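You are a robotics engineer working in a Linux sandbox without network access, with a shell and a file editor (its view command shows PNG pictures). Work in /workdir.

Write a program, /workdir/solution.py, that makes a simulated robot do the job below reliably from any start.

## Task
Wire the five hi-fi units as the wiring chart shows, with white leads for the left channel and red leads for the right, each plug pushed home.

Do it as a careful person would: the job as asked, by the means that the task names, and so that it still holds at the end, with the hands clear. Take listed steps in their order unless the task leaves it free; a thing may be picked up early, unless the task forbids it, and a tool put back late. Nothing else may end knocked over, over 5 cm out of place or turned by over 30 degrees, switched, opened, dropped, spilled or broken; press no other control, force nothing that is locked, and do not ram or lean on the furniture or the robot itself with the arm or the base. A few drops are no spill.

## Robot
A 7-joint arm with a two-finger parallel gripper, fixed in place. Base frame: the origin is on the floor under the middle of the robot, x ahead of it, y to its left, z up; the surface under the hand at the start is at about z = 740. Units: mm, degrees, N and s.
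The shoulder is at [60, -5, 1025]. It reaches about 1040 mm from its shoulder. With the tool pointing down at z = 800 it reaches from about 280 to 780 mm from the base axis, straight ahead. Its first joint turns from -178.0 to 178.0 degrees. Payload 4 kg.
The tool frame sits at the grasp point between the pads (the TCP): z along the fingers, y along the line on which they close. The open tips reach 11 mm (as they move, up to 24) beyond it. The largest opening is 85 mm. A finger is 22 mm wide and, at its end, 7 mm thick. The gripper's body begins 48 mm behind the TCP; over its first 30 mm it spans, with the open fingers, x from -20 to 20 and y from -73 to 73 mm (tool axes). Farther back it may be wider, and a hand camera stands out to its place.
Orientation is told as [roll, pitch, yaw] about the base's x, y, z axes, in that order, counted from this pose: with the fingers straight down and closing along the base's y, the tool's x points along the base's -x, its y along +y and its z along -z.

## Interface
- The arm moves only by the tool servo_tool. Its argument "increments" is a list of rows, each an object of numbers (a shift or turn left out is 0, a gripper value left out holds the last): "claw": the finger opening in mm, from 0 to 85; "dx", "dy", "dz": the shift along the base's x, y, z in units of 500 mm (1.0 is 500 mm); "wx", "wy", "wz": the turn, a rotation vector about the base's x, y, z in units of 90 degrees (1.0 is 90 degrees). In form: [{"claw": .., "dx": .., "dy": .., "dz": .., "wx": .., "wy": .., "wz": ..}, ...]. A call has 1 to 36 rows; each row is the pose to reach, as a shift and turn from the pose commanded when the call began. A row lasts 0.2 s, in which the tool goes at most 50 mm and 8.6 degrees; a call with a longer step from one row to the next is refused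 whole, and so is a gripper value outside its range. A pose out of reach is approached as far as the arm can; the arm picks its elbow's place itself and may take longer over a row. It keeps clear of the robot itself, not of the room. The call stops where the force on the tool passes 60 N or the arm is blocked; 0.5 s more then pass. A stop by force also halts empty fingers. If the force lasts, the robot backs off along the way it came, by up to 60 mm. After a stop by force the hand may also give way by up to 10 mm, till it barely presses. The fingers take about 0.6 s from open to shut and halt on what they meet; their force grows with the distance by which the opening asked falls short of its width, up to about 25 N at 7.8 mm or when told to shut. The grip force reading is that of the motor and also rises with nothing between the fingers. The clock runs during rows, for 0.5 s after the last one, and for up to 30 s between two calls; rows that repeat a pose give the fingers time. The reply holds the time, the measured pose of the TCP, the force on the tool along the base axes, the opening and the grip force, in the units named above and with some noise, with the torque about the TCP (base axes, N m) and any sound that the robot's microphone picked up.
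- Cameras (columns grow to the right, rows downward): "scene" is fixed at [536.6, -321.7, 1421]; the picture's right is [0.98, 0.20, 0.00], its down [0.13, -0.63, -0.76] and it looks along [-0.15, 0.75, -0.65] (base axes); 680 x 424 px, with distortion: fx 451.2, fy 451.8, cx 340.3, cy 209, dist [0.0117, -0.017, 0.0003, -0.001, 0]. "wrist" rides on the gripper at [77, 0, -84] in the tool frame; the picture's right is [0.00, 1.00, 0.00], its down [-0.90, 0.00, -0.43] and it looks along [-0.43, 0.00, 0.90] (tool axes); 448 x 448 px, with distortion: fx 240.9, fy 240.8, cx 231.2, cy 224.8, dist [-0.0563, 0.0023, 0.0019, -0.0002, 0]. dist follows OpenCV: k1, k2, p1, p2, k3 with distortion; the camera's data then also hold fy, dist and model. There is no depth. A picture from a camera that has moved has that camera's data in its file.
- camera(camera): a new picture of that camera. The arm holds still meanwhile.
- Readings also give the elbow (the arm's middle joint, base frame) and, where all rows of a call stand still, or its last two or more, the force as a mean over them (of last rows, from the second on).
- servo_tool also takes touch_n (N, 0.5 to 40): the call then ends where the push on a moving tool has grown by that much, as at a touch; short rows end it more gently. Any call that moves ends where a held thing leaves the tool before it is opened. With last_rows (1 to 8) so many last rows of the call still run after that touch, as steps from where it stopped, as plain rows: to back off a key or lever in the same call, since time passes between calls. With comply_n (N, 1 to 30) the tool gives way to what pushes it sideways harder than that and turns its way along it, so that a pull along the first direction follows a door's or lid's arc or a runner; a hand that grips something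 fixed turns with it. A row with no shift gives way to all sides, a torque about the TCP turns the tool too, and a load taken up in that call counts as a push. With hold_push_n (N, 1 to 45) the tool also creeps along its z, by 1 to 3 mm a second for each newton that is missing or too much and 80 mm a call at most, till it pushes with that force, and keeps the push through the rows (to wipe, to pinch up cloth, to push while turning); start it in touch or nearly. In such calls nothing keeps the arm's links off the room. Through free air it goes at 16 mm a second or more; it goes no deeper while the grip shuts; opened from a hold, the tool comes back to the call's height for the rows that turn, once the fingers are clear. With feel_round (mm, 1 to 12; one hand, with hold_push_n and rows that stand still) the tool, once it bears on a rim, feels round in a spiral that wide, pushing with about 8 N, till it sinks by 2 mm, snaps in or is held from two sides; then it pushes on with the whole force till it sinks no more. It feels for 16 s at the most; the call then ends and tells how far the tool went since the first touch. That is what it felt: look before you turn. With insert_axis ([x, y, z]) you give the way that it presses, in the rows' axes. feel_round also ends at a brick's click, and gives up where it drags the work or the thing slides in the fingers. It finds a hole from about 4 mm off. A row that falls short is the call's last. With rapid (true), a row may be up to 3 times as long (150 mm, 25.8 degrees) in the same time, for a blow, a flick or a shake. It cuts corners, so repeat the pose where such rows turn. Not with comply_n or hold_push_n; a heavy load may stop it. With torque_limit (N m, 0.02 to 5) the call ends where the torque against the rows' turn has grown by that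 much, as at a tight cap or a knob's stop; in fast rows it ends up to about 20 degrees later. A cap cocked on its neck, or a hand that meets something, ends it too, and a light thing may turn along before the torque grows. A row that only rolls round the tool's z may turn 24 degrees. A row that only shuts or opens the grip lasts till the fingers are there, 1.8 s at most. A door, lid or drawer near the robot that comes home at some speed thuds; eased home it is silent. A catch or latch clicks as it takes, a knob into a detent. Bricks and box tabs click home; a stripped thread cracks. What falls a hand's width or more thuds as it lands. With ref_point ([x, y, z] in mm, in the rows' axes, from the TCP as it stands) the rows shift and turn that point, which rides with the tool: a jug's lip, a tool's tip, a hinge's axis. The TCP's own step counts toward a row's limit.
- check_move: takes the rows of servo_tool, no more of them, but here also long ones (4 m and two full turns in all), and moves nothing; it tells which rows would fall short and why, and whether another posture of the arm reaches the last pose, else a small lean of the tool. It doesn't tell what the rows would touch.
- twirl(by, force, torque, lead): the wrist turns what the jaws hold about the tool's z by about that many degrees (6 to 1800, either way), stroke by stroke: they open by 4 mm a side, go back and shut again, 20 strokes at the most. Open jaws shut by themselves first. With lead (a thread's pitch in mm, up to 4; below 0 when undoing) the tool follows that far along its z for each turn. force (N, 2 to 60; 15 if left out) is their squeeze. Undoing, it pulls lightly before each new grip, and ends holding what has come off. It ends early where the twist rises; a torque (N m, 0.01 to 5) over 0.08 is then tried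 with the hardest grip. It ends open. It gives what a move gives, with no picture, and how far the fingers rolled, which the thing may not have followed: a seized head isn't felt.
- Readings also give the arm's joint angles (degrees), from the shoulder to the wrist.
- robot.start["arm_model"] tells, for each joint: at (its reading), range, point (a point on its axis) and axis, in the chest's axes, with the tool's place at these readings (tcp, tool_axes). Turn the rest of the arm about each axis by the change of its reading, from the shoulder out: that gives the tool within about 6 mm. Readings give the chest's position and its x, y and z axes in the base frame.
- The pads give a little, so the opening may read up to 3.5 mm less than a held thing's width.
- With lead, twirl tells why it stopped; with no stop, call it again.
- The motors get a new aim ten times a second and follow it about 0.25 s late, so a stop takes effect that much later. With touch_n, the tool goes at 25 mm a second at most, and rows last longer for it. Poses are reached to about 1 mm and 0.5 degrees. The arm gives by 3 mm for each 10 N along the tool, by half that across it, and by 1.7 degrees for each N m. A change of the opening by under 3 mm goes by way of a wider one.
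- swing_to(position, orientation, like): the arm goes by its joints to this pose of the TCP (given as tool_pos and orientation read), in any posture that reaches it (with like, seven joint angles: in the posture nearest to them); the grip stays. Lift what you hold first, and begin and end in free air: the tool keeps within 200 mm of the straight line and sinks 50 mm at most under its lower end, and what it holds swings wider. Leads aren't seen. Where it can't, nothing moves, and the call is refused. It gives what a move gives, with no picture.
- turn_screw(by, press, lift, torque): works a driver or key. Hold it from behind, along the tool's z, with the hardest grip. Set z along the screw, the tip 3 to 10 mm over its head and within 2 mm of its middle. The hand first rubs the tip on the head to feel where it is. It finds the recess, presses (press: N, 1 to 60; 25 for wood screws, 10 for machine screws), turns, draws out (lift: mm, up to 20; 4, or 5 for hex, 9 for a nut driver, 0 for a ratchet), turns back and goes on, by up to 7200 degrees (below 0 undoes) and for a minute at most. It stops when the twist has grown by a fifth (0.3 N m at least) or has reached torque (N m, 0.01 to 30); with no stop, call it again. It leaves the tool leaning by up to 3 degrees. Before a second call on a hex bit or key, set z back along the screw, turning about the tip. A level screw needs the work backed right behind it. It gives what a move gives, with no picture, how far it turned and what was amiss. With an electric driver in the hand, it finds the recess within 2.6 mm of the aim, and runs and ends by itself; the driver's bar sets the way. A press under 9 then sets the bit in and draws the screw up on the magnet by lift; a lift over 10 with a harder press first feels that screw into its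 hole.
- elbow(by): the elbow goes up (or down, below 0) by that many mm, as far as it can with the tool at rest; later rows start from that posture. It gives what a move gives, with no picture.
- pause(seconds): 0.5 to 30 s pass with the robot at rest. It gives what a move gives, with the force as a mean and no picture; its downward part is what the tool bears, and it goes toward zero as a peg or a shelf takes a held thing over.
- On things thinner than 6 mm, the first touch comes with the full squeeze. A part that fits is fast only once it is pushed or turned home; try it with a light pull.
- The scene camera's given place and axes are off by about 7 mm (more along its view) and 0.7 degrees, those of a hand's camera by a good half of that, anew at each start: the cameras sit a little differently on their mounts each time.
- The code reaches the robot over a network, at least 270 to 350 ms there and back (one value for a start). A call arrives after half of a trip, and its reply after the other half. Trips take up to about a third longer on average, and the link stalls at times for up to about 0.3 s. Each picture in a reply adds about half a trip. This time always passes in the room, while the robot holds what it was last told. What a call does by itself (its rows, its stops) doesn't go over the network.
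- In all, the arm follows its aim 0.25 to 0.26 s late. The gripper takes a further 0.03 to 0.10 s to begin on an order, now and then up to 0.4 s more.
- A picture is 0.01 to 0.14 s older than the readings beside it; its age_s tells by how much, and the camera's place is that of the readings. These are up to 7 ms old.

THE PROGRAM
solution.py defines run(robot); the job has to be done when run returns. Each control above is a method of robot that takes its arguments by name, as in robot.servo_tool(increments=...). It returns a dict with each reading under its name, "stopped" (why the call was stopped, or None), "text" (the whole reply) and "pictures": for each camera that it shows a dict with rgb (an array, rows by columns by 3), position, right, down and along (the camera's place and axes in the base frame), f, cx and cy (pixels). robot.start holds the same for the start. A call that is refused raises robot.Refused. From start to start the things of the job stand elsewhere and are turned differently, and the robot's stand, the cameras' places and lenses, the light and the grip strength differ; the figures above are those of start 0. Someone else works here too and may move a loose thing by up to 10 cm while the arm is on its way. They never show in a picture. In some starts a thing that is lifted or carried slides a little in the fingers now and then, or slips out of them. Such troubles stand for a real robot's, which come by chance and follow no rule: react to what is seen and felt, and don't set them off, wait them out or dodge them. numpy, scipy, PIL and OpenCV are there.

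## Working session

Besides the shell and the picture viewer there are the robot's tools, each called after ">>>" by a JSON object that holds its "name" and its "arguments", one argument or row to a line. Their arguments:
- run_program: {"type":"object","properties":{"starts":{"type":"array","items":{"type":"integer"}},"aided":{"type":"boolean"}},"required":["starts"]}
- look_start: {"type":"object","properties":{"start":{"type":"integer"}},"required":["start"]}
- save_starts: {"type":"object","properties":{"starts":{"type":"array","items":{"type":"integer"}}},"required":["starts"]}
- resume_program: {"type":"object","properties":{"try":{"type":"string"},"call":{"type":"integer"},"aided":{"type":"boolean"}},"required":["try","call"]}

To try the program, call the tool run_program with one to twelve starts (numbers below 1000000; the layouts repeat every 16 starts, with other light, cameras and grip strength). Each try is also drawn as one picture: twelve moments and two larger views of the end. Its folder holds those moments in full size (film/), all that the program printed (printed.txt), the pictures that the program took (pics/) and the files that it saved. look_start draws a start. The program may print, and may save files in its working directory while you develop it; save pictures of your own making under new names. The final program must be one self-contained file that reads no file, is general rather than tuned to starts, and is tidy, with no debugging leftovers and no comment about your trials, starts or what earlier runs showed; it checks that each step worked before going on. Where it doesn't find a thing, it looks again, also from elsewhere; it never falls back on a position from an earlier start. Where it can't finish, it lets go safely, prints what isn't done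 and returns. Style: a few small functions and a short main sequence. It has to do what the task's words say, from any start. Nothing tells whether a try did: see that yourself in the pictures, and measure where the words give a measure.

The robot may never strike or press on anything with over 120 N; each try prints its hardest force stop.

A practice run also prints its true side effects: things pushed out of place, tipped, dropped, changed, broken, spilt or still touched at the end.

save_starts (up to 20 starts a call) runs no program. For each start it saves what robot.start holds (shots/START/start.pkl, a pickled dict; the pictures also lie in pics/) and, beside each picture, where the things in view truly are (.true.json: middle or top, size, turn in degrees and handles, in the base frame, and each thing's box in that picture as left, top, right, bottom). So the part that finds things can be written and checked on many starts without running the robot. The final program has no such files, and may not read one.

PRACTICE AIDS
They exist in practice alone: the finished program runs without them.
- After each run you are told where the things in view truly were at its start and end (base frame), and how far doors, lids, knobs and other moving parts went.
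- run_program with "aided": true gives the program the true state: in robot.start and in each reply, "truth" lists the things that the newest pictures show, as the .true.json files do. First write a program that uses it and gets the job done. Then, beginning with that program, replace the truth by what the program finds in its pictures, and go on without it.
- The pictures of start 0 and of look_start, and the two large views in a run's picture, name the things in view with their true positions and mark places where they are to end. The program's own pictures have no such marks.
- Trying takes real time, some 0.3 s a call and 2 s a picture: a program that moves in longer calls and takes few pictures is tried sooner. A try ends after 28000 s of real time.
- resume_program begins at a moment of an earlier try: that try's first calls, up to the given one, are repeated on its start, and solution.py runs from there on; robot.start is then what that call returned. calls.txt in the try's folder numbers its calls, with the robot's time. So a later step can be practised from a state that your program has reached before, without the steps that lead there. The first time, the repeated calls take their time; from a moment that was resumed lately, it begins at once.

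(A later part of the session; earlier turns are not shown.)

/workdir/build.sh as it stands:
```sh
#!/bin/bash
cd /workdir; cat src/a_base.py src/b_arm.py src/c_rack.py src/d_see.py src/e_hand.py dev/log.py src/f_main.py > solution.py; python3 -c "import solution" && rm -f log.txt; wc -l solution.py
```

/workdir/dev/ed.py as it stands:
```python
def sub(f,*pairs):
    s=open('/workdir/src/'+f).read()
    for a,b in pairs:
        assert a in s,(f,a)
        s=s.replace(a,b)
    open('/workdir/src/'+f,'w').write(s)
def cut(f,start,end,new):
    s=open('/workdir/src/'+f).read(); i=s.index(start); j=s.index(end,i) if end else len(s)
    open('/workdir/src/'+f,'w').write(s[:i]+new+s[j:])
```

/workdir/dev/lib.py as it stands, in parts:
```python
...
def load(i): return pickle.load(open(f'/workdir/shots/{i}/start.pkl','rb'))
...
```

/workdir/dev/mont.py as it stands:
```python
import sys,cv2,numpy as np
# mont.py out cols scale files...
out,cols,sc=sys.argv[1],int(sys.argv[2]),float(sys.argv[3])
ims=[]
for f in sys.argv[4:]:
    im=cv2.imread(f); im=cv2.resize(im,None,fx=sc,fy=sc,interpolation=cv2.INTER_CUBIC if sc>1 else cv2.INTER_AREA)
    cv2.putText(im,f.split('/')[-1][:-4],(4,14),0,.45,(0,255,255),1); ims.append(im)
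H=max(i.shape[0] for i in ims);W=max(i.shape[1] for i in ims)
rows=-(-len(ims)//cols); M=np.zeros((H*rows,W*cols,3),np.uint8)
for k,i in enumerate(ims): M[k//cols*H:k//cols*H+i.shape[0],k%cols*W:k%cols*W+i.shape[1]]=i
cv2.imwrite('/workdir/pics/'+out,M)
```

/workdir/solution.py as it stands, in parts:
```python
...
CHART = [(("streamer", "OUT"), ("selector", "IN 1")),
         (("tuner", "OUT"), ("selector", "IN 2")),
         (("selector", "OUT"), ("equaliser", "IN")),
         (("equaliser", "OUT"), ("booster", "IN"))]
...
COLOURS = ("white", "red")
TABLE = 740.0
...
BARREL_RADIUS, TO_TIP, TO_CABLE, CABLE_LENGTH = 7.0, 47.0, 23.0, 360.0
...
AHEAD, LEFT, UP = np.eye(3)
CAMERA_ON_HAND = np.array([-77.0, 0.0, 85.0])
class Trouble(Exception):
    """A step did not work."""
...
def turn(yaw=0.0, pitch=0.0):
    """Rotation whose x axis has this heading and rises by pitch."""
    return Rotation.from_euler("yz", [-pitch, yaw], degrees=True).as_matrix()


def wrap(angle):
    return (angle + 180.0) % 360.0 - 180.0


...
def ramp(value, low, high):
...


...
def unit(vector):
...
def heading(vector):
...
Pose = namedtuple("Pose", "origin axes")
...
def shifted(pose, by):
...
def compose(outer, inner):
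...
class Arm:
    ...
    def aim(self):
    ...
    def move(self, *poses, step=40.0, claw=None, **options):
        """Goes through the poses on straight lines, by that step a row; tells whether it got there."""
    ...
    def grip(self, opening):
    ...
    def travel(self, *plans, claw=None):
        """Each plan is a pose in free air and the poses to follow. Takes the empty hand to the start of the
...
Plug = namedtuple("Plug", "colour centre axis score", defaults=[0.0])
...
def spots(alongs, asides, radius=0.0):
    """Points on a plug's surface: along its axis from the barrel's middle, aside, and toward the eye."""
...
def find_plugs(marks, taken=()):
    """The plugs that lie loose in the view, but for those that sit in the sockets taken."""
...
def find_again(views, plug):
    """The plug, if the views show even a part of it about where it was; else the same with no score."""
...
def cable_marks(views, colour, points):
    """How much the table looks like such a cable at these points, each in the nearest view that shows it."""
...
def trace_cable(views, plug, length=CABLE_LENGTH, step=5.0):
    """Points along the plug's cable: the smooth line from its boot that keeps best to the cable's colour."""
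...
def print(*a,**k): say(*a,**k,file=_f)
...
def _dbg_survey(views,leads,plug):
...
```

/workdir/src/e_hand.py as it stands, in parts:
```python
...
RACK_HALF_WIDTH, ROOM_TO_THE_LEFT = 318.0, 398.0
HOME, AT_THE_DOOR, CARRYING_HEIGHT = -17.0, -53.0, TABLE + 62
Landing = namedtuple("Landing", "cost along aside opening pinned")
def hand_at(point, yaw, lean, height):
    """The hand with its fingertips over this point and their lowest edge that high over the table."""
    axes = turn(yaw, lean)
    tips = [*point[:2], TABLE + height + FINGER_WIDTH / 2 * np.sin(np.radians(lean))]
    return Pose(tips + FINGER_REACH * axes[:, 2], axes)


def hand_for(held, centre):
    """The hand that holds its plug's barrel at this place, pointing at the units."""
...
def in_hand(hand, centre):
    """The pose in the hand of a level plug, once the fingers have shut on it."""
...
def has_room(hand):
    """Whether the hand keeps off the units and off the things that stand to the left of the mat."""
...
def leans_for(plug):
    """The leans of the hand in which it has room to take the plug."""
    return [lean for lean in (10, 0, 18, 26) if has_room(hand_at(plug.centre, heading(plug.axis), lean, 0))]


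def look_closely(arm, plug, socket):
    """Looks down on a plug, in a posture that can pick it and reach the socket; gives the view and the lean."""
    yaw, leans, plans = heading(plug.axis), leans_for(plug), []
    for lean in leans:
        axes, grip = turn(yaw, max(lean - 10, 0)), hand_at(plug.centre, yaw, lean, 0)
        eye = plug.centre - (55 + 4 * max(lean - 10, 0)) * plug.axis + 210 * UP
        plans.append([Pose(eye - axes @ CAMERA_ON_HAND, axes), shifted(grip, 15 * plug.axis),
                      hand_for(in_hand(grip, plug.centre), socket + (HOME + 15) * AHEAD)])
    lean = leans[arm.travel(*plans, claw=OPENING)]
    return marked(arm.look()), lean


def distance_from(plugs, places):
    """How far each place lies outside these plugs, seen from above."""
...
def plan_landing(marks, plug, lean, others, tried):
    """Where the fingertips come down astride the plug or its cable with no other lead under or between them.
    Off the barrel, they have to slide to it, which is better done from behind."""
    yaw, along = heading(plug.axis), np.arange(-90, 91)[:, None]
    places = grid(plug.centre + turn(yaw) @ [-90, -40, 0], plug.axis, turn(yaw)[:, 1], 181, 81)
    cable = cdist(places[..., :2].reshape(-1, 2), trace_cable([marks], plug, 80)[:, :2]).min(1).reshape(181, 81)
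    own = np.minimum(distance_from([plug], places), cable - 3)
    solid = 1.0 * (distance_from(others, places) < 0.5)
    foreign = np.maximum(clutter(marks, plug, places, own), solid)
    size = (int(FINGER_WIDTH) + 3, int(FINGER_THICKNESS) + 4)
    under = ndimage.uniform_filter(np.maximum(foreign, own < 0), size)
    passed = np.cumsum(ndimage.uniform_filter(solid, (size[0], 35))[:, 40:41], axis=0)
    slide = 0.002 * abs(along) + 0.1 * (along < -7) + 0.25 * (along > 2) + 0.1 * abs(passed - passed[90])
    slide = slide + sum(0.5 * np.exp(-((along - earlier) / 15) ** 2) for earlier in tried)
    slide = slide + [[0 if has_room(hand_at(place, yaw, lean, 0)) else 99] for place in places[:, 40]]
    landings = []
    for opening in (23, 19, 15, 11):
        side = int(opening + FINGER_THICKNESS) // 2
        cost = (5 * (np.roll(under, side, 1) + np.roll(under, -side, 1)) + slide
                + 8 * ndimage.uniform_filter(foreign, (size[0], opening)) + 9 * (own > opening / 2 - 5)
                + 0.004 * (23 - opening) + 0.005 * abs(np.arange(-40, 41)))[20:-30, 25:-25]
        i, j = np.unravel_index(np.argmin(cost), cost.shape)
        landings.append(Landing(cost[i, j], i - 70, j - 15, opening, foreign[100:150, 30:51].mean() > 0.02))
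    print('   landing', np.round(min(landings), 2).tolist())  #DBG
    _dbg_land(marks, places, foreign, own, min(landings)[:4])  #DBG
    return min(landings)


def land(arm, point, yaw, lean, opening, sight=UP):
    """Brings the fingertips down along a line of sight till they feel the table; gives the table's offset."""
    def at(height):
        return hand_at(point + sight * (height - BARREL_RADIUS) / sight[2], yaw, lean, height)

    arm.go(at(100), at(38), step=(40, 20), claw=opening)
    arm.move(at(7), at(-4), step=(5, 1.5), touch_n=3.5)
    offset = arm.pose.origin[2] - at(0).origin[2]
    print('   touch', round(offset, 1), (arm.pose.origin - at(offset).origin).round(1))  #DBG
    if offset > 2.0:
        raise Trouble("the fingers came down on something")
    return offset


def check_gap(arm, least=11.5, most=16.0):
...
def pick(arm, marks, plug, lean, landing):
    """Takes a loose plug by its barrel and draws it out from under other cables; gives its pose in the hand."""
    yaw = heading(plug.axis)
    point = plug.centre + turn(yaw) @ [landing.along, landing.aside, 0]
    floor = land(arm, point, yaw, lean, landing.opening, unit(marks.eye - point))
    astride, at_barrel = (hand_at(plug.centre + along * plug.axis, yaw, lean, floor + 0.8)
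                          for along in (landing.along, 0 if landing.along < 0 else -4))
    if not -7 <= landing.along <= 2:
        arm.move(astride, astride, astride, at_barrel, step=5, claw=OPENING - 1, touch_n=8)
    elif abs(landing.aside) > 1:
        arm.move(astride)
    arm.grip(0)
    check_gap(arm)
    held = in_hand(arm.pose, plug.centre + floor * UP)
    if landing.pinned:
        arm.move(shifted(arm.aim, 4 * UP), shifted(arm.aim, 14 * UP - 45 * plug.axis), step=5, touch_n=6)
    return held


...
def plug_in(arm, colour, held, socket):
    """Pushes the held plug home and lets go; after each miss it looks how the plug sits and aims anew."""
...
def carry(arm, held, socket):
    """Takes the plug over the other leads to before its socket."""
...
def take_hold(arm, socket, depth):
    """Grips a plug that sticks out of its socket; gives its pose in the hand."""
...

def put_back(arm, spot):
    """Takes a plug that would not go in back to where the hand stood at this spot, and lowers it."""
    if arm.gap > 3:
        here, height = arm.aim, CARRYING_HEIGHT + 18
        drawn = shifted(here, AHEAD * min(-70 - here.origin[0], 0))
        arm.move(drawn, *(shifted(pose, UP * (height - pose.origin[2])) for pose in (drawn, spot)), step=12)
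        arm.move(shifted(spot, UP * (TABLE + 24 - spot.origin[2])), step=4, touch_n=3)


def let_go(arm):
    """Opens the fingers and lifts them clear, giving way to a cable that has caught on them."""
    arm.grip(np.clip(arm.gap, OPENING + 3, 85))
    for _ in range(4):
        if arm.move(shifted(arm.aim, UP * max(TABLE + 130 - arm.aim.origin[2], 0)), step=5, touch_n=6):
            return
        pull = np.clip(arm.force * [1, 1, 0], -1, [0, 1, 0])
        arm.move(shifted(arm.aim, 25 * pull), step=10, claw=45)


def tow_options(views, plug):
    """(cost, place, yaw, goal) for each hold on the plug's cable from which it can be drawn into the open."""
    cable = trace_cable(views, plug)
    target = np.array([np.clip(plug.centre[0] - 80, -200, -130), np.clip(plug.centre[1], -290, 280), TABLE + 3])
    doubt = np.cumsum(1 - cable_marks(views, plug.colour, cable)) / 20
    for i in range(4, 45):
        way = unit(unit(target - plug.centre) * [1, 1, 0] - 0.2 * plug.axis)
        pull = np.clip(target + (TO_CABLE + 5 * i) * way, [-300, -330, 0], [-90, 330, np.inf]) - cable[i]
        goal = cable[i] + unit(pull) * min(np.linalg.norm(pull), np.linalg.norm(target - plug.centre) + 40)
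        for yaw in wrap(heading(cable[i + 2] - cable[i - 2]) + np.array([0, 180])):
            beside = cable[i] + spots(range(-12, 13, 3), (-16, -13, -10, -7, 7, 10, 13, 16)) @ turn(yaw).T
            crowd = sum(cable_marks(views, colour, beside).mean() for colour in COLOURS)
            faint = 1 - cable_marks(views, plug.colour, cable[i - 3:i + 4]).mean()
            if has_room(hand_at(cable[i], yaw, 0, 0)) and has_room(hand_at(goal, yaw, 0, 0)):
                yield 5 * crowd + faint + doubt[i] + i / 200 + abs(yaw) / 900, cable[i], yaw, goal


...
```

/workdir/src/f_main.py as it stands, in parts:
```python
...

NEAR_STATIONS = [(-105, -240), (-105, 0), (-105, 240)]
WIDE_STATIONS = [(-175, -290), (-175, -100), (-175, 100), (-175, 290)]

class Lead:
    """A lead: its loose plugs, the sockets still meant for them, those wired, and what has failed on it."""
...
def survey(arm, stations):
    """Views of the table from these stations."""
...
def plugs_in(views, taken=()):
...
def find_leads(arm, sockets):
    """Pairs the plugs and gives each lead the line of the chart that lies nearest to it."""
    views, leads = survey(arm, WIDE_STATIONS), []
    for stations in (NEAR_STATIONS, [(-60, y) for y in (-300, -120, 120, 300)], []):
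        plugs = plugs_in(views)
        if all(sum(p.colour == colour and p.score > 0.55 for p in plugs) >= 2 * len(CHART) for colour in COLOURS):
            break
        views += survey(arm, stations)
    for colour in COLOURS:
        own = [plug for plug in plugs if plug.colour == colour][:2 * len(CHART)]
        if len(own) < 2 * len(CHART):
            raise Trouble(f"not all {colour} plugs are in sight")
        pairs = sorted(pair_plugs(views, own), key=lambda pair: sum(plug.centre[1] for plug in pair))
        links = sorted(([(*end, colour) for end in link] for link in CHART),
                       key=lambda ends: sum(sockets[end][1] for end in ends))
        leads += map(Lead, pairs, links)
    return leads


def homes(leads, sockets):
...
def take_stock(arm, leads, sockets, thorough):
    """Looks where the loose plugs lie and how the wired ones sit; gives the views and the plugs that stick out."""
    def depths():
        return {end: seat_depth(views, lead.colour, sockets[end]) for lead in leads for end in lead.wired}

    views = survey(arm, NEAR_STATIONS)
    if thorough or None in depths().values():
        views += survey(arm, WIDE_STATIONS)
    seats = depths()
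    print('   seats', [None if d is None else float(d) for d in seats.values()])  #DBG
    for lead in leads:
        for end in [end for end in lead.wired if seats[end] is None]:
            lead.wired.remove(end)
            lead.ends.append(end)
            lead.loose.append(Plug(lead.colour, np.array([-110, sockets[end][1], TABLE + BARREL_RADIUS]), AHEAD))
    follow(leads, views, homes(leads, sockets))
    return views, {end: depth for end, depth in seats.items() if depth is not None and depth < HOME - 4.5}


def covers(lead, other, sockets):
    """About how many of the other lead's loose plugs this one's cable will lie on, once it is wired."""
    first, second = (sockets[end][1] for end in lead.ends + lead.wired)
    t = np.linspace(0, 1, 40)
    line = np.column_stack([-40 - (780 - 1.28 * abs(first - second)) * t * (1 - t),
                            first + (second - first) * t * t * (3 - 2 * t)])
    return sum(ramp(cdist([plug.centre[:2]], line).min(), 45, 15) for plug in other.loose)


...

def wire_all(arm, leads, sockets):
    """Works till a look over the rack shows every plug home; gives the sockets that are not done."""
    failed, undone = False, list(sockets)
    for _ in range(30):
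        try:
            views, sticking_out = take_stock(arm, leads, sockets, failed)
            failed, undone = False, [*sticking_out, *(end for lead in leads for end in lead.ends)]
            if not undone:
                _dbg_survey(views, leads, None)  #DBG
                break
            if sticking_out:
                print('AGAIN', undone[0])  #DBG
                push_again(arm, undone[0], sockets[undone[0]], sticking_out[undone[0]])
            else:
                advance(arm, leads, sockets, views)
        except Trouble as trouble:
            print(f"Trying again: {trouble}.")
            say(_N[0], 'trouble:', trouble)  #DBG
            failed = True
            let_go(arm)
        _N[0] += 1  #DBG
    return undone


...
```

```bash
cd /workdir && cp -r src src_v2 && python3 - <<'E'
import sys; sys.path.insert(0,'dev')
from ed import *
sub('e_hand.py',
("HOME, AT_THE_DOOR, CARRYING_HEIGHT = -17.0, -53.0, TABLE + 62","HOME, AT_THE_DOOR, PARKED, CARRYING_HEIGHT = -17.0, -53.0, -240.0, TABLE + 62"),
("FINGER_WIDTH / 2 * np.sin(np.radians(lean))]","FINGER_WIDTH / 2 * abs(axes[2, 0])]"),
("for lean in (10, 0, 18, 26)","for lean in (10, 0, -5, 18, 26)"),
('''def look_closely(arm, plug, socket):
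    """Looks down on a plug, in a posture that can pick it and reach the socket; gives the view and the lean."""''',
'''def look_closely(arm, plug, goal):
    """Looks down on a plug, in a posture that can pick it and take it to the goal; gives the view and the lean."""'''),
("plans.append([Pose(eye - axes @ CAMERA_ON_HAND, axes), shifted(grip, 15 * plug.axis),\n                      hand_for(in_hand(grip, plug.centre), socket + (HOME + 15) * AHEAD)])",
 "plans.append([Pose(eye - axes @ CAMERA_ON_HAND, axes), shifted(grip, 15 * plug.axis),\n                      shifted(grip, -8 * plug.axis), hand_for(in_hand(grip, plug.centre), goal)])"),
("under = ndimage.uniform_filter(np.maximum(foreign, own < 0), size)","under = ndimage.uniform_filter(np.maximum(foreign, own < 0) + 3 * solid, size)"),
("""    if offset > 2.0:
        raise""","""    if offset > 5.5:
        raise"""),
("""    held = in_hand(arm.pose, plug.centre + floor * UP)
    if landing.pinned:
        arm.move(shifted(arm.aim, 4 * UP), shifted(arm.aim, 14 * UP - 45 * plug.axis), step=5, touch_n=6)
    return held
""","""    held = in_hand(arm.pose, plug.centre + min(floor, 2.0) * UP)
    if landing.pinned or landing.cost > 0.05:
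        back = landing.pinned * np.clip(plug.centre[0] - PARKED + 22, 0, 45)
        drawn = Pose(arm.aim.origin + 16 * UP - back * plug.axis, arm.aim.axes @ turn(0, -back / 5))
        if not arm.move(shifted(arm.aim, 4 * UP), drawn, shifted(drawn, 35 * UP), step=5, touch_n=7):
            raise Trouble("the lead is caught")
    return held
"""),
)
cut('e_hand.py','def put_back','def let_go','''def parking_place(plug, others):
    """Where the plug can lie beyond the wired cables' loops: about in line with its cable, and clear of the others."""
    line = plug.centre[1] + 0.3 * plug.axis[1] * (PARKED - plug.centre[0])
    places = np.array([[PARKED, y, TABLE + BARREL_RADIUS] for y in range(-320, 321, 5)])
    return places[np.argmin(abs(places[:, 1] - line) + 3 * np.maximum(30 - distance_from(others, places), 0))]


def park(arm, held, place):
    """Draws the held plug back to this place, or as far as its cable allows, and lowers it to the table."""
    if arm.gap > 3:
        x, _, z = compose(arm.aim, held).origin
        drawn = shifted(arm.aim, [min(AT_THE_DOOR - 10 - x, 0), 0, max(TABLE + 25 - z, 0)])
        arm.move(drawn, hand_for(held, place + 18 * UP), step=5, touch_n=15)
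        arm.move(shifted(arm.aim, UP * (place[2] + 1 - compose(arm.aim, held).origin[2])), step=4, touch_n=3)


''')
cut('e_hand.py','def tow_options',None,'''def tow_options(views, plug, place):
    """(cost, hold, yaw, goal) for each hold on the plug's cable from which it can be drawn toward the place."""
    cable = trace_cable(views, plug)
    doubt = np.cumsum(1 - cable_marks(views, plug.colour, cable)) / 20
    for i in range(4, 45):
        way = unit(unit(place - plug.centre) - 0.2 * plug.axis)
        goal = np.clip(place + (TO_CABLE + 5 * i) * way, [-295, -330, 0], [PARKED, 300, np.inf])
        for yaw in wrap(heading(cable[i + 2] - cable[i - 2]) + np.array([0, 180])):
            beside = cable[i] + spots(range(-12, 13, 3), (-16, -13, -10, -7, 7, 10, 13, 16)) @ turn(yaw).T
            crowd = sum(cable_marks(views, colour, beside).mean() for colour in COLOURS)
            faint = 1 - cable_marks(views, plug.colour, cable[i - 3:i + 4]).mean()
            if has_room(hand_at(cable[i], yaw, 0, 0)):
                yield 5 * crowd + faint + doubt[i] + i / 60 + abs(yaw) / 900, cable[i], yaw, goal


def tow(arm, views, plug, place, tried):
    """Draws a plug into the open by its cable."""
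    options = [(cost + sum(np.linalg.norm(hold - earlier) < 20 for earlier in tried), hold, yaw, goal)
               for cost, hold, yaw, goal in tow_options(views, plug, place)]
    if not options:
        raise Trouble("there is no room to take hold of the cable")
    cost, hold, yaw, goal = min(options, key=lambda option: option[0])
    tried.append(hold)
    print('   tow', round(cost, 2), hold.round(), round(yaw), goal.round())  #DBG
    leans, end = (0, 12, -12), hand_at(goal, np.clip(yaw, -30, 30), -12, 20)
    lean = leans[arm.travel(*([hand_at(hold, yaw, lean, 130), hand_at(hold, yaw, lean, 0), end] for lean in leans),
                            claw=16)]
    land(arm, hold, yaw, lean, 16)
    arm.grip(0)
    check_gap(arm, 1, 7)
    arm.move(hand_at(hold, yaw, lean, 20), end, step=5, touch_n=6)
    arm.move(shifted(arm.aim, -13 * UP), step=5, touch_n=3)
''')
sub('f_main.py',
("""NEAR_STATIONS = [(-105, -240), (-105, 0), (-105, 240)]
WIDE_STATIONS = [(-175, -290), (-175, -100), (-175, 100), (-175, 290)]""",
"""STATIONS = [(-150, -240), (-150, 0), (-150, 240)]
MORE_STATIONS = [(-70, -300), (-70, -110), (-70, 110), (-70, 300)]"""),
("""    views, leads = survey(arm, WIDE_STATIONS), []
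    for stations in (NEAR_STATIONS, [(-60, y) for y in (-300, -120, 120, 300)], []):
        plugs = plugs_in(views)
        if all(sum(p.colour == colour and p.score > 0.55 for p in plugs) >= 2 * len(CHART) for colour in COLOURS):
            break
        views += survey(arm, stations)
""","""    views, leads = [], []
    for stations in ([(-175, y) for y in (-290, -100, 100, 290)], MORE_STATIONS, STATIONS):
        views += survey(arm, stations)
        plugs = plugs_in(views)
        if all(sum(p.colour == colour and p.score > 0.55 for p in plugs) >= 2 * len(CHART) for colour in COLOURS):
            break
"""),
("views = survey(arm, NEAR_STATIONS)","views = survey(arm, STATIONS)"),
("views += survey(arm, WIDE_STATIONS)","views += survey(arm, MORE_STATIONS)"),
("depth < HOME - 4.5","depth < HOME - 4"),
("for _ in range(30):","for _ in range(36):"),
)
cut('f_main.py','def covers','def wire_all','''def in_the_way(lead, leads, sockets):
    """The loose plugs, each with its lead, that this lead's cable will lie on or around once it is wired."""
    first, second = (sockets[end][1] for end in lead.ends + lead.wired)
    half = abs(first - second) / 2

    def inside(x, y, _):
        across, out = abs(y - (first + second) / 2) / (half + 28), max(-40 - x, 0) / (223 - 0.64 * half)
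        return x > PARKED + 28 and across ** 2.5 + out ** 2.5 < 1

    return [(other, plug) for other in leads for plug in other.loose
            if other is not lead and other.attempts < 10 and inside(*plug.centre)]


def next_move(leads, sockets):
    """(lead, plug, socket's name), with no name for a plug that has to be parked. One lead is finished before
    the next. Its first plug goes to the socket that opens the cable's loop, so that the second stays put."""
    lead = min((lead for lead in leads if lead.ends), key=lambda lead: (
        10 * (lead.attempts // 8) - 9 * len(lead.wired) + len(in_the_way(lead, leads, sockets))
        - max(plug.centre[0] for plug in lead.loose) / 400))
    obstacles = in_the_way(lead, leads, sockets)
    if obstacles:
        return *max(obstacles, key=lambda obstacle: obstacle[1].centre[0]), None

    def cost(move):
        plug, end = move
        apart = plug.centre - np.mean([p.centre for p in lead.loose], axis=0)
        outward = np.cross(UP, plug.axis) * np.sign(np.cross(plug.axis, apart)[2])
        way = sockets[end] + HOME * AHEAD - plug.centre
        crossed = apart[1] * (sockets[end][1] - np.mean([sockets[name][1] for name in lead.ends])) < 0
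        return (ramp(unit(way) @ outward, 0.5, 0) + abs(way[1]) / 700 + 0.5 * crossed
                + ramp(plug.score, 0.6, 0.3) + 3 * (not leans_for(plug)))

    return lead, *min(itertools.product(lead.loose, lead.ends), key=cost)


def grasp(arm, lead, plug, goal, taken):
    """Picks the plug up and gives its pose in the hand, or None if the fingers cannot get at it where it lies."""
    if not leans_for(plug) or len(lead.landings) > 1:
        return None
    marks, lean = look_closely(arm, plug, goal)
    seen = find_again([marks], plug)
    if not seen.score:
        lead.landings.append(np.inf)
        raise Trouble("the plug is not where it was")
    others = [p for p in find_plugs(marks, taken) if p.score > 0.5 and np.linalg.norm(p.centre - seen.centre) > 11]
    others += [Plug(None, home - back * AHEAD, AHEAD) for home in taken for back in (0, 30)]
    landing = plan_landing(marks, seen, lean, others, lead.landings)
    if landing.cost > 0.45 + 0.3 * len(lead.tows):
        return None
    lead.landings.append(landing.along)
    return pick(arm, marks, seen, lean, landing)


def wire(arm, lead, plug, end, socket, held, place):
    """Takes the held plug to its socket and pushes it home, or else parks it. The next survey checks it."""
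    lead.loose = [other for other in lead.loose if other is not plug]
    lead.ends.remove(end)
    lead.wired.append(end)
    try:
        carry(arm, held, socket)
        plug_in(arm, lead.colour, held, socket)
    except Trouble:
        park(arm, held, place)
        raise
    lead.attempts, lead.landings, lead.tows = 0, [], []


def advance(arm, leads, sockets, views):
    """Wires one plug, or draws one into the open: because it is in the way, or to get at it."""
    lead, plug, end = next_move(leads, sockets)
    print('MOVE', _N[0], 't', arm.reading['time_s'], plug.colour, plug.centre[:2].round(), round(heading(plug.axis)), round(plug.score, 2), *((end, round(sockets[end][1])) if end else ['PARK']))  #DBG
    _dbg_survey(views, leads, plug)  #DBG
    place = parking_place(plug, [p for other in leads for p in other.loose if p is not plug])
    lead.attempts += 1
    held = grasp(arm, lead, plug, sockets[end] if end else place, homes(leads, sockets))
    if held and end:
        return wire(arm, lead, plug, end, sockets[end], held, place)
    lead.landings = []
    if held:
        park(arm, held, place)
        lead.loose = [Plug(plug.colour, place, AHEAD) if p is plug else p for p in lead.loose]
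    else:
        tow(arm, views, plug, place, lead.tows)
    let_go(arm)


def push_again(arm, end, socket, depth):
    held = take_hold(arm, socket, depth)
    try:
        plug_in(arm, end[2], held, socket)
    except Trouble:
        park(arm, held, np.array([PARKED + 50, socket[1], TABLE + BARREL_RADIUS]))
        raise


''')
E
./build.sh; python3 - <<'E'
# plan check on the recorded first surveys
import sys,pickle,os; sys.path.insert(0,'/workdir'); os.chdir('/tmp')
import solution as S, numpy as np
for r in (7,2,9,10):
    D=pickle.load(open(f'/workdir/runs/014_start{r}/d.pkl','rb')); so=D['sockets']
    leads=[S.Lead([S.Plug(*p) for p in l[1]],l[2]) for l in D['survey'][0]['leads']]; out=[]
    while any(l.ends for l in leads):
        l,p,e=S.next_move(leads,so); i=leads.index(l)
        if e: l.loose=[q for q in l.loose if q is not p]; l.ends.remove(e); l.wired.append(e); out.append(f'{i}({p.centre[1]:.0f})>{so[e][1]:.0f}')
        else:
            pl=S.parking_place(p,[q for o in leads for q in o.loose if q is not p]); l.loose=[p._replace(centre=pl) if q is p else q for q in l.loose]; out.append(f'P{i}({p.centre[0]:.0f},{p.centre[1]:.0f})>{pl[1]:.0f}')
    print(r,*out)
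E
```

```text
1055 solution.py
7 P7(-76,185)>185 P7(-78,225)>225 2(136)>198 2(99)>106 6(61)>168 6(23)>76 3(278)>46 3(316)>289 7(185)>16 7(225)>259 P5(-68,-147)>-150 P5(-68,-108)>-105 P4(-176,-255)>-260 0(-178)>-106 0(-219)>-257 1(-63)>-197 1(-23)>-14 4(-260)>-136 4(-294)>-287 5(-150)>-227 5(-105)>-44
2 P7(-76,188)>175 P7(-89,226)>215 2(137)>200 2(97)>108 6(58)>170 6(19)>78 3(282)>48 3(322)>291 7(175)>18 7(215)>261 P0(-90,-169)>-165 P0(-92,-209)>-205 P1(-110,-54)>-55 5(-87)>-42 5(-127)>-225 1(-55)>-195 1(-13)>-12 4(-248)>-133 4(-288)>-285 0(-165)>-103 0(-205)>-255
9 P7(-52,204)>230 2(139)>192 2(99)>100 6(52)>162 6(11)>70 7(240)>253 7(230)>10 3(341)>40 3(381)>283 P5(-97,-146)>-145 P5(-98,-105)>-105 0(-212)>-263 0(-177)>-111 1(-71)>-203 1(-30)>-20 4(-302)>-141 4(-339)>-293 5(-145)>-233 5(-105)>-50
10 P7(-56,189)>200 2(142)>199 2(101)>108 6(61)>169 6(22)>78 7(229)>261 7(200)>18 3(274)>48 3(312)>291 P5(-97,-138)>-135 P5(-98,-98)>-95 0(-169)>-104 0(-210)>-255 4(-307)>-134 4(-346)>-285 1(-68)>-195 1(-27)>-12 5(-135)>-225 5(-95)>-42
```

>>> {"name": "run_program", "arguments": {
  "starts": [2,9,10,3]
}}

```text
start 2: the program ran to its end; ended at 961 s after 492 calls; force stops 0; side effects: none; picture: runs/018_start2/film.png
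truly, at the start (base frame, mm): white jack lead middle [357.0, -96.0, 743.0]; white jack plug middle [478.0, -66.0, 747.0], turned 95.0 degrees; white jack plug middle [481.0, -106.0, 747.0], turned 95.0 degrees; red jack lead middle [405.0, -167.0, 743.0]; red jack plug middle [527.0, -144.0, 747.0], turned 91.0 degrees; red jack plug middle [528.0, -184.0, 747.0], turned 91.0 degrees; white jack lead middle [338.0, 118.0, 743.0]; white jack plug middle [463.0, 116.0, 747.0], turned 79.0 degrees; white jack plug middle [455.0, 76.0, 747.0], turned 79.0 degrees; red jack lead middle [404.0, -31.0, 743.0]; red jack plug middle [513.0, 28.0, 747.0], turned 109.0 degrees; red jack plug middle [526.0, -10.0, 747.0], turned 109.0 degrees; white jack lead middle [369.0, -236.0, 743.0]; white jack plug middle [492.0, -216.0, 747.0], turned 90.0 degrees; white jack plug middle [492.0, -256.0, 747.0], turned 90.0 degrees; red jack lead middle [391.0, -296.0, 743.0]
truly, at the end (base frame, mm): white jack lead middle [465.0, -47.0, 757.0]; white jack plug middle [585.0, -3.0, 774.0], turned 90.0 degrees; white jack plug middle [585.0, -95.0, 774.0], turned 90.0 degrees; red jack lead middle [465.0, -80.0, 757.0]; red jack plug middle [585.0, -33.0, 774.0], turned 90.0 degrees; red jack plug middle [585.0, -125.0, 774.0], turned 89.0 degrees; white jack lead middle [483.0, -34.0, 765.0]; white jack plug middle [585.0, 88.0, 774.0], turned 90.0 degrees; white jack plug middle [585.0, -155.0, 774.0], turned 90.0 degrees; red jack lead middle [483.0, -61.0, 763.0]; red jack plug middle [585.0, 58.0, 774.0], turned 91.0 degrees; red jack plug middle [585.0, -184.0, 774.0], turned 89.0 degrees; white jack lead middle [473.0, -306.0, 759.0]; white jack plug middle [585.0, -215.0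, 774.0], turned 90.0 degrees; white jack plug middle [585.0, -398.0, 774.0], turned 90.0 degrees; red jack lead middle [472.0, -336.0, 757.0]
left [] moves 21

start 9: the program ran to its end; ended at 1165 s after 650 calls; force stops 0; side effects: none; picture: runs/018_start9/film.png
truly, at the start (base frame, mm): white jack lead middle [284.0, -322.0, 743.0]; white jack plug middle [384.0, -395.0, 747.0], turned 44.0 degrees; white jack plug middle [355.0, -423.0, 747.0], turned 44.0 degrees; red jack lead middle [263.0, -404.0, 743.0]; red jack plug middle [354.0, -489.0, 747.0], turned 37.0 degrees; red jack plug middle [322.0, -514.0, 747.0], turned 37.0 degrees; white jack lead middle [550.0, -234.0, 743.0]; white jack plug middle [645.0, -318.0, 747.0], turned 30.0 degrees; white jack plug middle [610.0, -338.0, 747.0], turned 30.0 degrees; red jack lead middle [439.0, -264.0, 743.0]; red jack plug middle [499.0, -373.0, 747.0], turned 19.0 degrees; red jack plug middle [461.0, -386.0, 747.0], turned 19.0 degrees; white jack lead middle [170.0, -449.0, 743.0]; white jack plug middle [272.0, -520.0, 747.0], turned 46.0 degrees; white jack plug middle [244.0, -549.0, 747.0], turned 46.0 degrees; red jack lead middle [114.0, -497.0, 743.0]
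truly, at the end (base frame, mm): white jack lead middle [364.0, -364.0, 757.0]; white jack plug middle [482.0, -416.0, 774.0], turned 45.0 degrees; white jack plug middle [417.0, -481.0, 774.0], turned 44.0 degrees; red jack lead middle [343.0, -385.0, 757.0]; red jack plug middle [461.0, -437.0, 774.0], turned 45.0 degrees; red jack plug middle [396.0, -502.0, 774.0], turned 44.0 degrees; white jack lead middle [385.0, -368.0, 764.0]; white jack plug middle [546.0, -352.0, 774.0], turned 45.0 degrees; white jack plug middle [375.0, -523.0, 774.0], turned 45.0 degrees; red jack lead middle [368.0, -385.0, 763.0]; red jack plug middle [525.0, -373.0, 774.0], turned 45.0 degrees; red jack plug middle [354.0, -544.0, 774.0], turned 44.0 degrees; white jack lead middle [188.0, -551.0, 758.0]; white jack plug middle [332.0, -566.0, 774.0], turned 44.0 degrees; white jack plug middle [203.0, -695.0, 774.0], turned 44.0 degrees; red jack lead middle [171.0, -569.0, 760.0]
7 trouble: there is no room to take hold of the cable
8 trouble: there is no room to take hold of the cable
left [] moves 23

start 10: the program ran to its end; ended at 994 s after 535 calls; force stops 0; side effects: none; picture: runs/018_start10/film.png
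truly, at the start (base frame, mm): white jack lead middle [358.0, 322.0, 743.0]; white jack plug middle [435.0, 420.0, 747.0], turned 132.0 degrees; white jack plug middle [462.0, 391.0, 747.0], turned 132.0 degrees; red jack lead middle [378.0, 237.0, 743.0]; red jack plug middle [461.0, 331.0, 747.0], turned 129.0 degrees; red jack plug middle [486.0, 300.0, 747.0], turned 129.0 degrees; white jack lead middle [144.0, 399.0, 743.0]; white jack plug middle [249.0, 467.0, 747.0], turned 114.0 degrees; white jack plug middle [265.0, 430.0, 747.0], turned 114.0 degrees; red jack lead middle [291.0, 384.0, 743.0]; red jack plug middle [372.0, 478.0, 747.0], turned 130.0 degrees; red jack plug middle [398.0, 447.0, 747.0], turned 130.0 degrees; white jack lead middle [440.0, 155.0, 743.0]; white jack plug middle [511.0, 258.0, 747.0], turned 136.0 degrees; white jack plug middle [540.0, 230.0, 747.0], turned 136.0 degrees; red jack lead middle [497.0, 115.0, 743.0]
truly, at the end (base frame, mm): white jack lead middle [364.0, 364.0, 757.0]; white jack plug middle [481.0, 417.0, 774.0], turned 134.0 degrees; red jack lead middle [384.0, 344.0, 757.0]; red jack plug middle [502.0, 396.0, 774.0], turned 134.0 degrees; white jack lead middle [365.0, 388.0, 763.0]; white jack plug middle [351.0, 547.0, 774.0], turned 135.0 degrees; white jack plug middle [523.0, 375.0, 774.0], turned 135.0 degrees; red jack lead middle [386.0, 367.0, 762.0]; red jack plug middle [544.0, 354.0, 774.0], turned 135.0 degrees; white jack lead middle [550.0, 188.0, 758.0]; white jack plug middle [566.0, 332.0, 774.0], turned 135.0 degrees; white jack plug middle [695.0, 203.0, 774.0], turned 134.0 degrees; red jack lead middle [571.0, 167.0, 760.0]; red jack plug middle [587.0, 311.0, 774.0],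 turned 135.0 degrees; red jack plug middle [716.0, 182.0, 774.0], turned 135.0 degrees; white jack lead middle [604.0, 131.0, 757.0]
left [] moves 20

start 3: the program ran to its end; ended at 1236 s after 681 calls; force stops 0; side effects: none; picture: runs/018_start3/film.png
truly, at the start (base frame, mm): white jack lead middle [304.0, 32.0, 743.0]; white jack plug middle [427.0, 48.0, 747.0], turned 89.0 degrees; white jack plug middle [426.0, 8.0, 747.0], turned 88.0 degrees; red jack lead middle [285.0, -55.0, 743.0]; red jack plug middle [407.0, -32.0, 747.0], turned 91.0 degrees; red jack plug middle [408.0, -73.0, 747.0], turned 91.0 degrees; white jack lead middle [338.0, 169.0, 743.0]; white jack plug middle [443.0, 236.0, 747.0], turned 114.0 degrees; white jack plug middle [459.0, 199.0, 747.0], turned 111.0 degrees; red jack lead middle [301.0, 51.0, 748.0]; red jack plug middle [409.0, 108.0, 747.0], turned -61.0 degrees; red jack plug middle [420.0, 63.0, 747.0], turned -88.0 degrees; white jack lead middle [330.0, -138.0, 743.0]; white jack plug middle [451.0, -108.0, 747.0], turned 95.0 degrees; white jack plug middle [454.0, -148.0, 747.0], turned 95.0 degrees; red jack lead middle [296.0, -238.0, 743.0]
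truly, at the end (base frame, mm): white jack lead middle [415.0, 57.0, 757.0]; white jack plug middle [535.0, 97.0, 774.0], turned 90.0 degrees; white jack plug middle [535.0, 5.0, 774.0], turned 90.0 degrees; red jack lead middle [415.0, 23.0, 757.0]; red jack plug middle [535.0, 67.0, 774.0], turned 90.0 degrees; red jack plug middle [535.0, -25.0, 774.0], turned 90.0 degrees; white jack lead middle [433.0, 69.0, 763.0]; white jack plug middle [535.0, 188.0, 774.0], turned 90.0 degrees; white jack plug middle [535.0, -55.0, 774.0], turned 89.0 degrees; red jack lead middle [445.0, 35.0, 767.0]; red jack plug middle [535.0, 158.0, 774.0], turned -90.0 degrees; red jack plug middle [535.0, -84.0, 774.0], turned -91.0 degrees; white jack lead middle [423.0, -207.0, 758.0]; white jack plug middle [535.0, -115.0, 774.0], turned 90.0 degrees; white jack plug middle [535.0, -298.0, 774.0], turned 90.0 degrees; red jack lead middle [422.0, -236.0, 760.0]
15 trouble: the fingers do not hold the right thing
left [] moves 25
```

```bash
cd /workdir && cp solution.py dev/sol_018.py && cp -r src src_v3 && cat > dev/sum.sh <<'E'
#!/bin/bash
# sum.sh run  : one line per move; plain parts left out
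for r in "$@"; do echo; echo "== $r"; grep -E "^MOVE|^AGAIN|Trying|landing|touch |tow |pushed|slid|moved|REFUSED|swing_to|Not done|not finished" /workdir/runs/$r/log.txt | grep -v "servo_tool" | sed -E "s/#[0-9]+ swing_to.*/SWING/; s/touch ([-0-9.]+) .*/touch \1/; s/(slid \[[^]]*\]).*/\1/; s/\('([a-z]{3})[a-z]*', '([^']*)'[^)]*\)//" | cut -c1-100 | tr '\n' ' ' | sed 's/MOVE/\n/g' | sed -E "s/ +/ /g; s/\. / /g; s/\.\]/]/g; s/\[ /[/g; s/ \]/]/g; s/white/w/g; s/red/r/g; s/ t [0-9.]+//; s/ touch -?0\.[0-9]//; s/ landing \[-?0\.0[0-4]?, [^]]*\]//; s/ slid \[-?[01](\.[0-9])? -?0(\.[0-9])? -?[01](\.[0-9])?\]//; s/ pushed \[-1[5-8](\.[0-9])? -?0(\.[0-9])? -?[01](\.[0-9])?\] True/ OK/; s/\.0,/,/g; s/\.0\]/]/g; s/moved/>/g"; done; echo
E
dev/sum.sh 018_start2 018_start9 018_start10 018_start3
```

```text
== 018_start2
 SWING 
 0 r [-76 188] 15 0.79 PARK > r [-240 175] [-232 169] -19 0.89 > r [-89 226] [-175 225] -18 0.88 
 1 w [-124 137] 8 0.83 200 OK > w [-121 97] [-105 88] -19 0.81 > r [-232 169] [-205 177] -31 0.66 > r [-175 225] [-175 226] -18 0.43 
 2 r [-205 177] -31 0.66 PARK landing [0.2, -50, 0, 23, 0] > w [-105 88] [-51 91] -40 0.83 > r [-240 185] [-231 176] -17 0.9 
 3 w [-51 91] -40 0.83 108 OK > r [-231 176] [-226 169] -27 0.9 
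 4 r [-76 58] -3 0.75 170 OK 
 5 r [-70 21] -38 0.71 78 OK 
 6 r [-176 225] -16 0.9 261 OK 
 7 r [-225 168] -30 0.88 18 slid [5 0 0.4] OK 
 8 w [-147 282] -9 0.92 48 OK > w [-139 322] [-133 297] 63 0.9 
 9 w [-133 297] 63 0.9 291 OK 
 10 w [-90 -170] -5 0.9 PARK > w [-92 -209] [-201 -201] 9 0.87 
 11 w [-110 -54] -3 0.86 PARK > w [-111 -13] [-167 -4] -26 0.91 
 12 r [-87 -87] -11 0.75 -42 OK > w [-234 -53] [-222 -45] -30 0.92 > r [-93 -125] [-56 -137] -21 0.75 
 13 r [-56 -137] -21 0.75 -225 OK 
 14 w [-167 -4] -26 0.92 -12 OK > w [-221 -44] [-201 -98] -82 0.85 
 15 w [-201 -98] -82 0.85 -195 OK 
 16 w [-200 -201] 9 0.86 PARK 
 17 r [-143 -249] -8 0.81 -133 OK > w [-239 -204] [-235 -197] 3 0.87 > r [-150 -288] [-138 -285] -66 0.81 
 18 r [-138 -285] -66 0.81 -285 OK 
 19 w [-235 -196] 8 0.88 -255 OK > w [-240 -164] [-210 -136] 84 0.85 
 20 w [-210 -136] 84 0.85 -103 OK 
== 018_start9
 SWING > w [30 381] [30 381] -12 0.0 > w [19 341] [20 341] -15 0.52 
 0 r [-52 203] -21 0.73 PARK > w [30 381] [30 381] -12 0.0 > r [-240 225] [-233 219] -54 0.9 > r [-35 240] [-93 258] -33 0.78 
 1 w [-101 136] -3 0.84 192 OK > w [-101 99] [-93 94] -39 0.79 > w [30 381] [30 381] -12 0.0 
 2 w [-93 94] -39 0.79 100 OK > w [30 381] [30 381] -12 0.0 > w [22 341] [20 341] -17 0.53 
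 3 r [-56 51] -12 0.74 162 OK > w [30 381] [30 381] -12 0.0 > w [20 341] [20 342] -15 0.48 
 4 r [-60 15] -36 0.71 70 OK > w [30 381] [30 381] -12 0.0 > w [20 342] [20 341] -17 0.5 
 5 r [-93 258] -33 0.8 253 OK > w [30 381] [30 381] -12 0.0 > w [20 341] [20 342] -15 0.54 
 6 r [-235 206] -80 0.9 10 slid [2 -0.2 2.2] OK > w [30 381] [30 381] -12 0.0 
 7 w [20 342] -15 0.55 40 Trying again: there is no room to take hold of the cable 
 8 w [19 341] -15 0.66 40 Trying again: there is no room to take hold of the cable 
 9 w [20 342] -12 0.66 40 tow 1.33 [-166 366 743] 89 [-295 300 747] > w [30 381] [-98 346] 3 0.69 > w [20 342] [-127 239] -19 0.87 
 10 w [-127 239] -19 0.87 40 OK > w [-98 346] [-126 289] 48 0.87 
 11 w [-126 289] 48 0.87 283 OK 
 12 r [-97 -145] 3 0.76 PARK > r [-98 -105] [-180 -105] -20 0.83 
 13 w [-85 -213] -1 0.86 -263 OK > w [-77 -178] [-68 -173] 25 0.89 
 14 w [-68 -173] 25 0.89 -111 pushed [-17 -0.5 -2] True 
 15 r [-111 -302] -9 0.84 -141 OK > r [-122 -339] [-115 -334] -57 0.82 
 16 r [-115 -334] -57 0.82 -293 slid [2.2 0.5 1.5] OK 
 17 r [-179 -104] -15 0.84 PARK > r [-234 -149] [-226 -152] -21 0.84 
 18 w [-91 -70] 0 0.85 -203 OK > r [-238 -97] [-209 -142] -20 0.72 
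 19 w [-90 -31] 33 0.84 -20 OK 
 20 r [-208 -141] -13 0.86 -50 landing [0.59, -38, 5, 23, 1] tow 0.13 [-258 -124 743] -24 [-284 -85 747] > r [-208 -141] [-232 -101] -15 0.85 
 21 r [-232 -101] -15 0.85 -50 OK 
 22 r [-226 -156] -21 0.88 -233 OK 
== 018_start10
 SWING 
 0 r [-55 189] -9 0.75 PARK > r [-240 200] [-210 159] -30 0.87 > r [-52 231] [-92 233] -15 0.77 
 1 r [-210 159] -30 0.87 PARK landing [0.14, -19, 0, 23, 1] > w [-48 142] [-37 139] 2 0.82 > r [-240 165] [-231 156] -41 0.89 
 2 w [-37 139] 2 0.82 199 OK > w [-47 104] [-46 91] -19 0.81 > r [-231 156] [-234 147] -50 0.89 
 3 w [-46 91] -19 0.81 108 OK 
 4 r [-93 61] -9 0.8 169 OK > r [-98 21] [-92 28] -42 0.78 
 5 r [-92 28] -42 0.78 78 OK 
 6 r [-101 234] -20 0.83 261 OK 
 7 r [-234 147] -51 0.9 18 OK 
 8 w [-160 276] -27 0.97 48 OK > w [-145 312] [-133 292] 64 0.9 
 9 w [-133 292] 64 0.9 291 OK 
 10 r [-98 -98] -3 0.76 PARK > r [-98 -138] [-171 -137] 9 0.86 
 11 r [-171 -137] 9 0.86 PARK > r [-237 -91] [-228 -83] 13 0.86 
 12 w [-132 -210] 2 0.88 -255 OK > w [-133 -170] [-118 -158] 44 0.9 
 13 w [-118 -158] 44 0.9 -104 OK 
 14 r [-78 -307] 10 0.76 -134 OK > r [-68 -346] [-66 -333] -46 0.74 
 15 r [-66 -333] -46 0.74 -285 OK 
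 16 w [-108 -68] -2 0.84 -195 OK > r [-240 -143] [-236 -155] -6 0.68 > r [-227 -83] [-207 -140] -11 0.68 
 17 w [-111 -23] 37 0.87 -12 OK 
 18 r [-210 -136] -18 0.84 -42 landing [0.24, -27, 4, 23, 1] OK > r [-235 -154] [-216 -173] -87 0.78 
 19 r [-216 -173] -87 0.78 -225 OK 
== 018_start3
 SWING 
 0 r [-132 163] 0 0.84 PARK landing [1.14, 39, 7, 23, 1] tow 0.5 [-239 134 743] 39 [-295 167 747] touch 1.2 > r [-142 201] [-178 196] 12 0.9 > r [-132 163] [-176 166] -11 0.88 
 1 r [-176 166] -11 0.88 PARK landing [0.55, -26, -1, 11, 1] > r [-178 196] [-185 218] 0 0.88 > r [-240 170] [-225 170] -33 0.9 
 2 w [-123 146] 0 0.88 197 OK > w [-126 108] [-98 89] -29 0.82 > r [-225 170] [-204 184] -15 0.71 
 3 r [-204 184] -15 0.71 PARK landing [0.28, 16, 0, 23, 0] > w [-98 89] [-213 111] -61 0.92 > r [-185 215] [-180 227] -3 0.88 > r [-240 185] [-223 181] -34 0.64 
 4 w [-213 111] -61 0.92 106 OK 
 5 r [-145 66] 0 0.83 167 OK > r [-144 28] [-132 34] -42 0.78 > r [-224 181] [-213 187] -31 0.51 
 6 r [-132 34] -42 0.78 76 OK > w [-101 -9] [-101 -18] -3 0.87 
 7 w [-92 295] 21 0.88 46 OK > w [-108 332] [-111 303] 67 0.88 > r [-180 227] [-180 204] -8 0.89 
 8 r [-180 204] -8 0.89 PARK 
 9 w [-111 298] 69 0.86 289 OK 
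 10 r [-213 180] -24 0.88 16 OK > r [-234 221] [-185 188] 93 0.84 
 11 r [-185 188] 93 0.84 259 OK 
 12 r [-132 -145] 5 0.84 PARK > r [-240 -150] [-232 -159] -20 0.91 > r [-137 -105] [-177 -103] -16 0.85 
 13 r [-187 -246] -23 0.86 PARK landing [0.31, 18, -2, 23, 0] > r [-199 -283] [-222 -277] -8 0.84 
 14 w [-86 -186] 1 0.93 -106 OK > w [-92 -225] [-77 -231] -26 0.92 > r [-233 -159] [-200 -138] -27 0.57 > r [-177 -103] [-177 -102] -12 0.47 
 15 r [-200 -138] -27 0.57 PARK landing [0.19, -43, 0, 23, 1] Trying again: the fingers do not hold the right thing > w [-77 -231] [-55 -236] -36 0.87 > r [-200 -138] [-157 -145] -9 0.88 > r [-177 -102] [-163 -113] -12 0.86 
 16 r [-157 -145] -9 0.88 PARK > w [-55 -236] [-203 -213] -70 0.87 > r [-163 -113] [-200 -111] -15 0.83 
 17 w [-203 -213] -70 0.87 -257 slid [1.8 0 -4.1] pushed [-23 -0 -2.2] False pushed [-14.5 0.2 -2.5] True 
 18 r [-241 -246] -9 0.82 -136 OK > r [-222 -278] [-201 -284] -87 0.83 
 19 r [-201 -284] -87 0.83 -287 OK 
 20 r [-199 -111] -18 0.86 PARK 
 21 w [-98 -47] 4 0.88 -197 OK > w [-100 -15] [-92 -25] 46 0.88 > r [-240 -106] [-231 -122] -18 0.87 
 22 w [-92 -25] 46 0.88 -14 OK 
 23 r [-231 -122] -17 0.87 -44 landing [0.42, -27, 5, 23, 1] OK > r [-234 -142] [-204 -156] -82 0.81 
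 24 r [-204 -156] -82 0.81 -227 OK 
```

```bash
cd /workdir && r=runs/018_start3; python3 dev/mont.py m.png 2 0.9 $r/s00.jpg $r/s02.jpg $r/s03.jpg $r/s14.jpg $r/s15.jpg $r/s16.jpg $r/s23.jpg $r/s25.jpg; r=runs/018_start9; r2=runs/018_start10;  python3 dev/mont.py m2.png 2 0.9 $r/s07.jpg $r/s18.jpg $r/s19.jpg $r/s20.jpg $r2/s01.jpg $r2/s16.jpg $r2/s17.jpg $r2/s18.jpg
```

```text
(no output)
```

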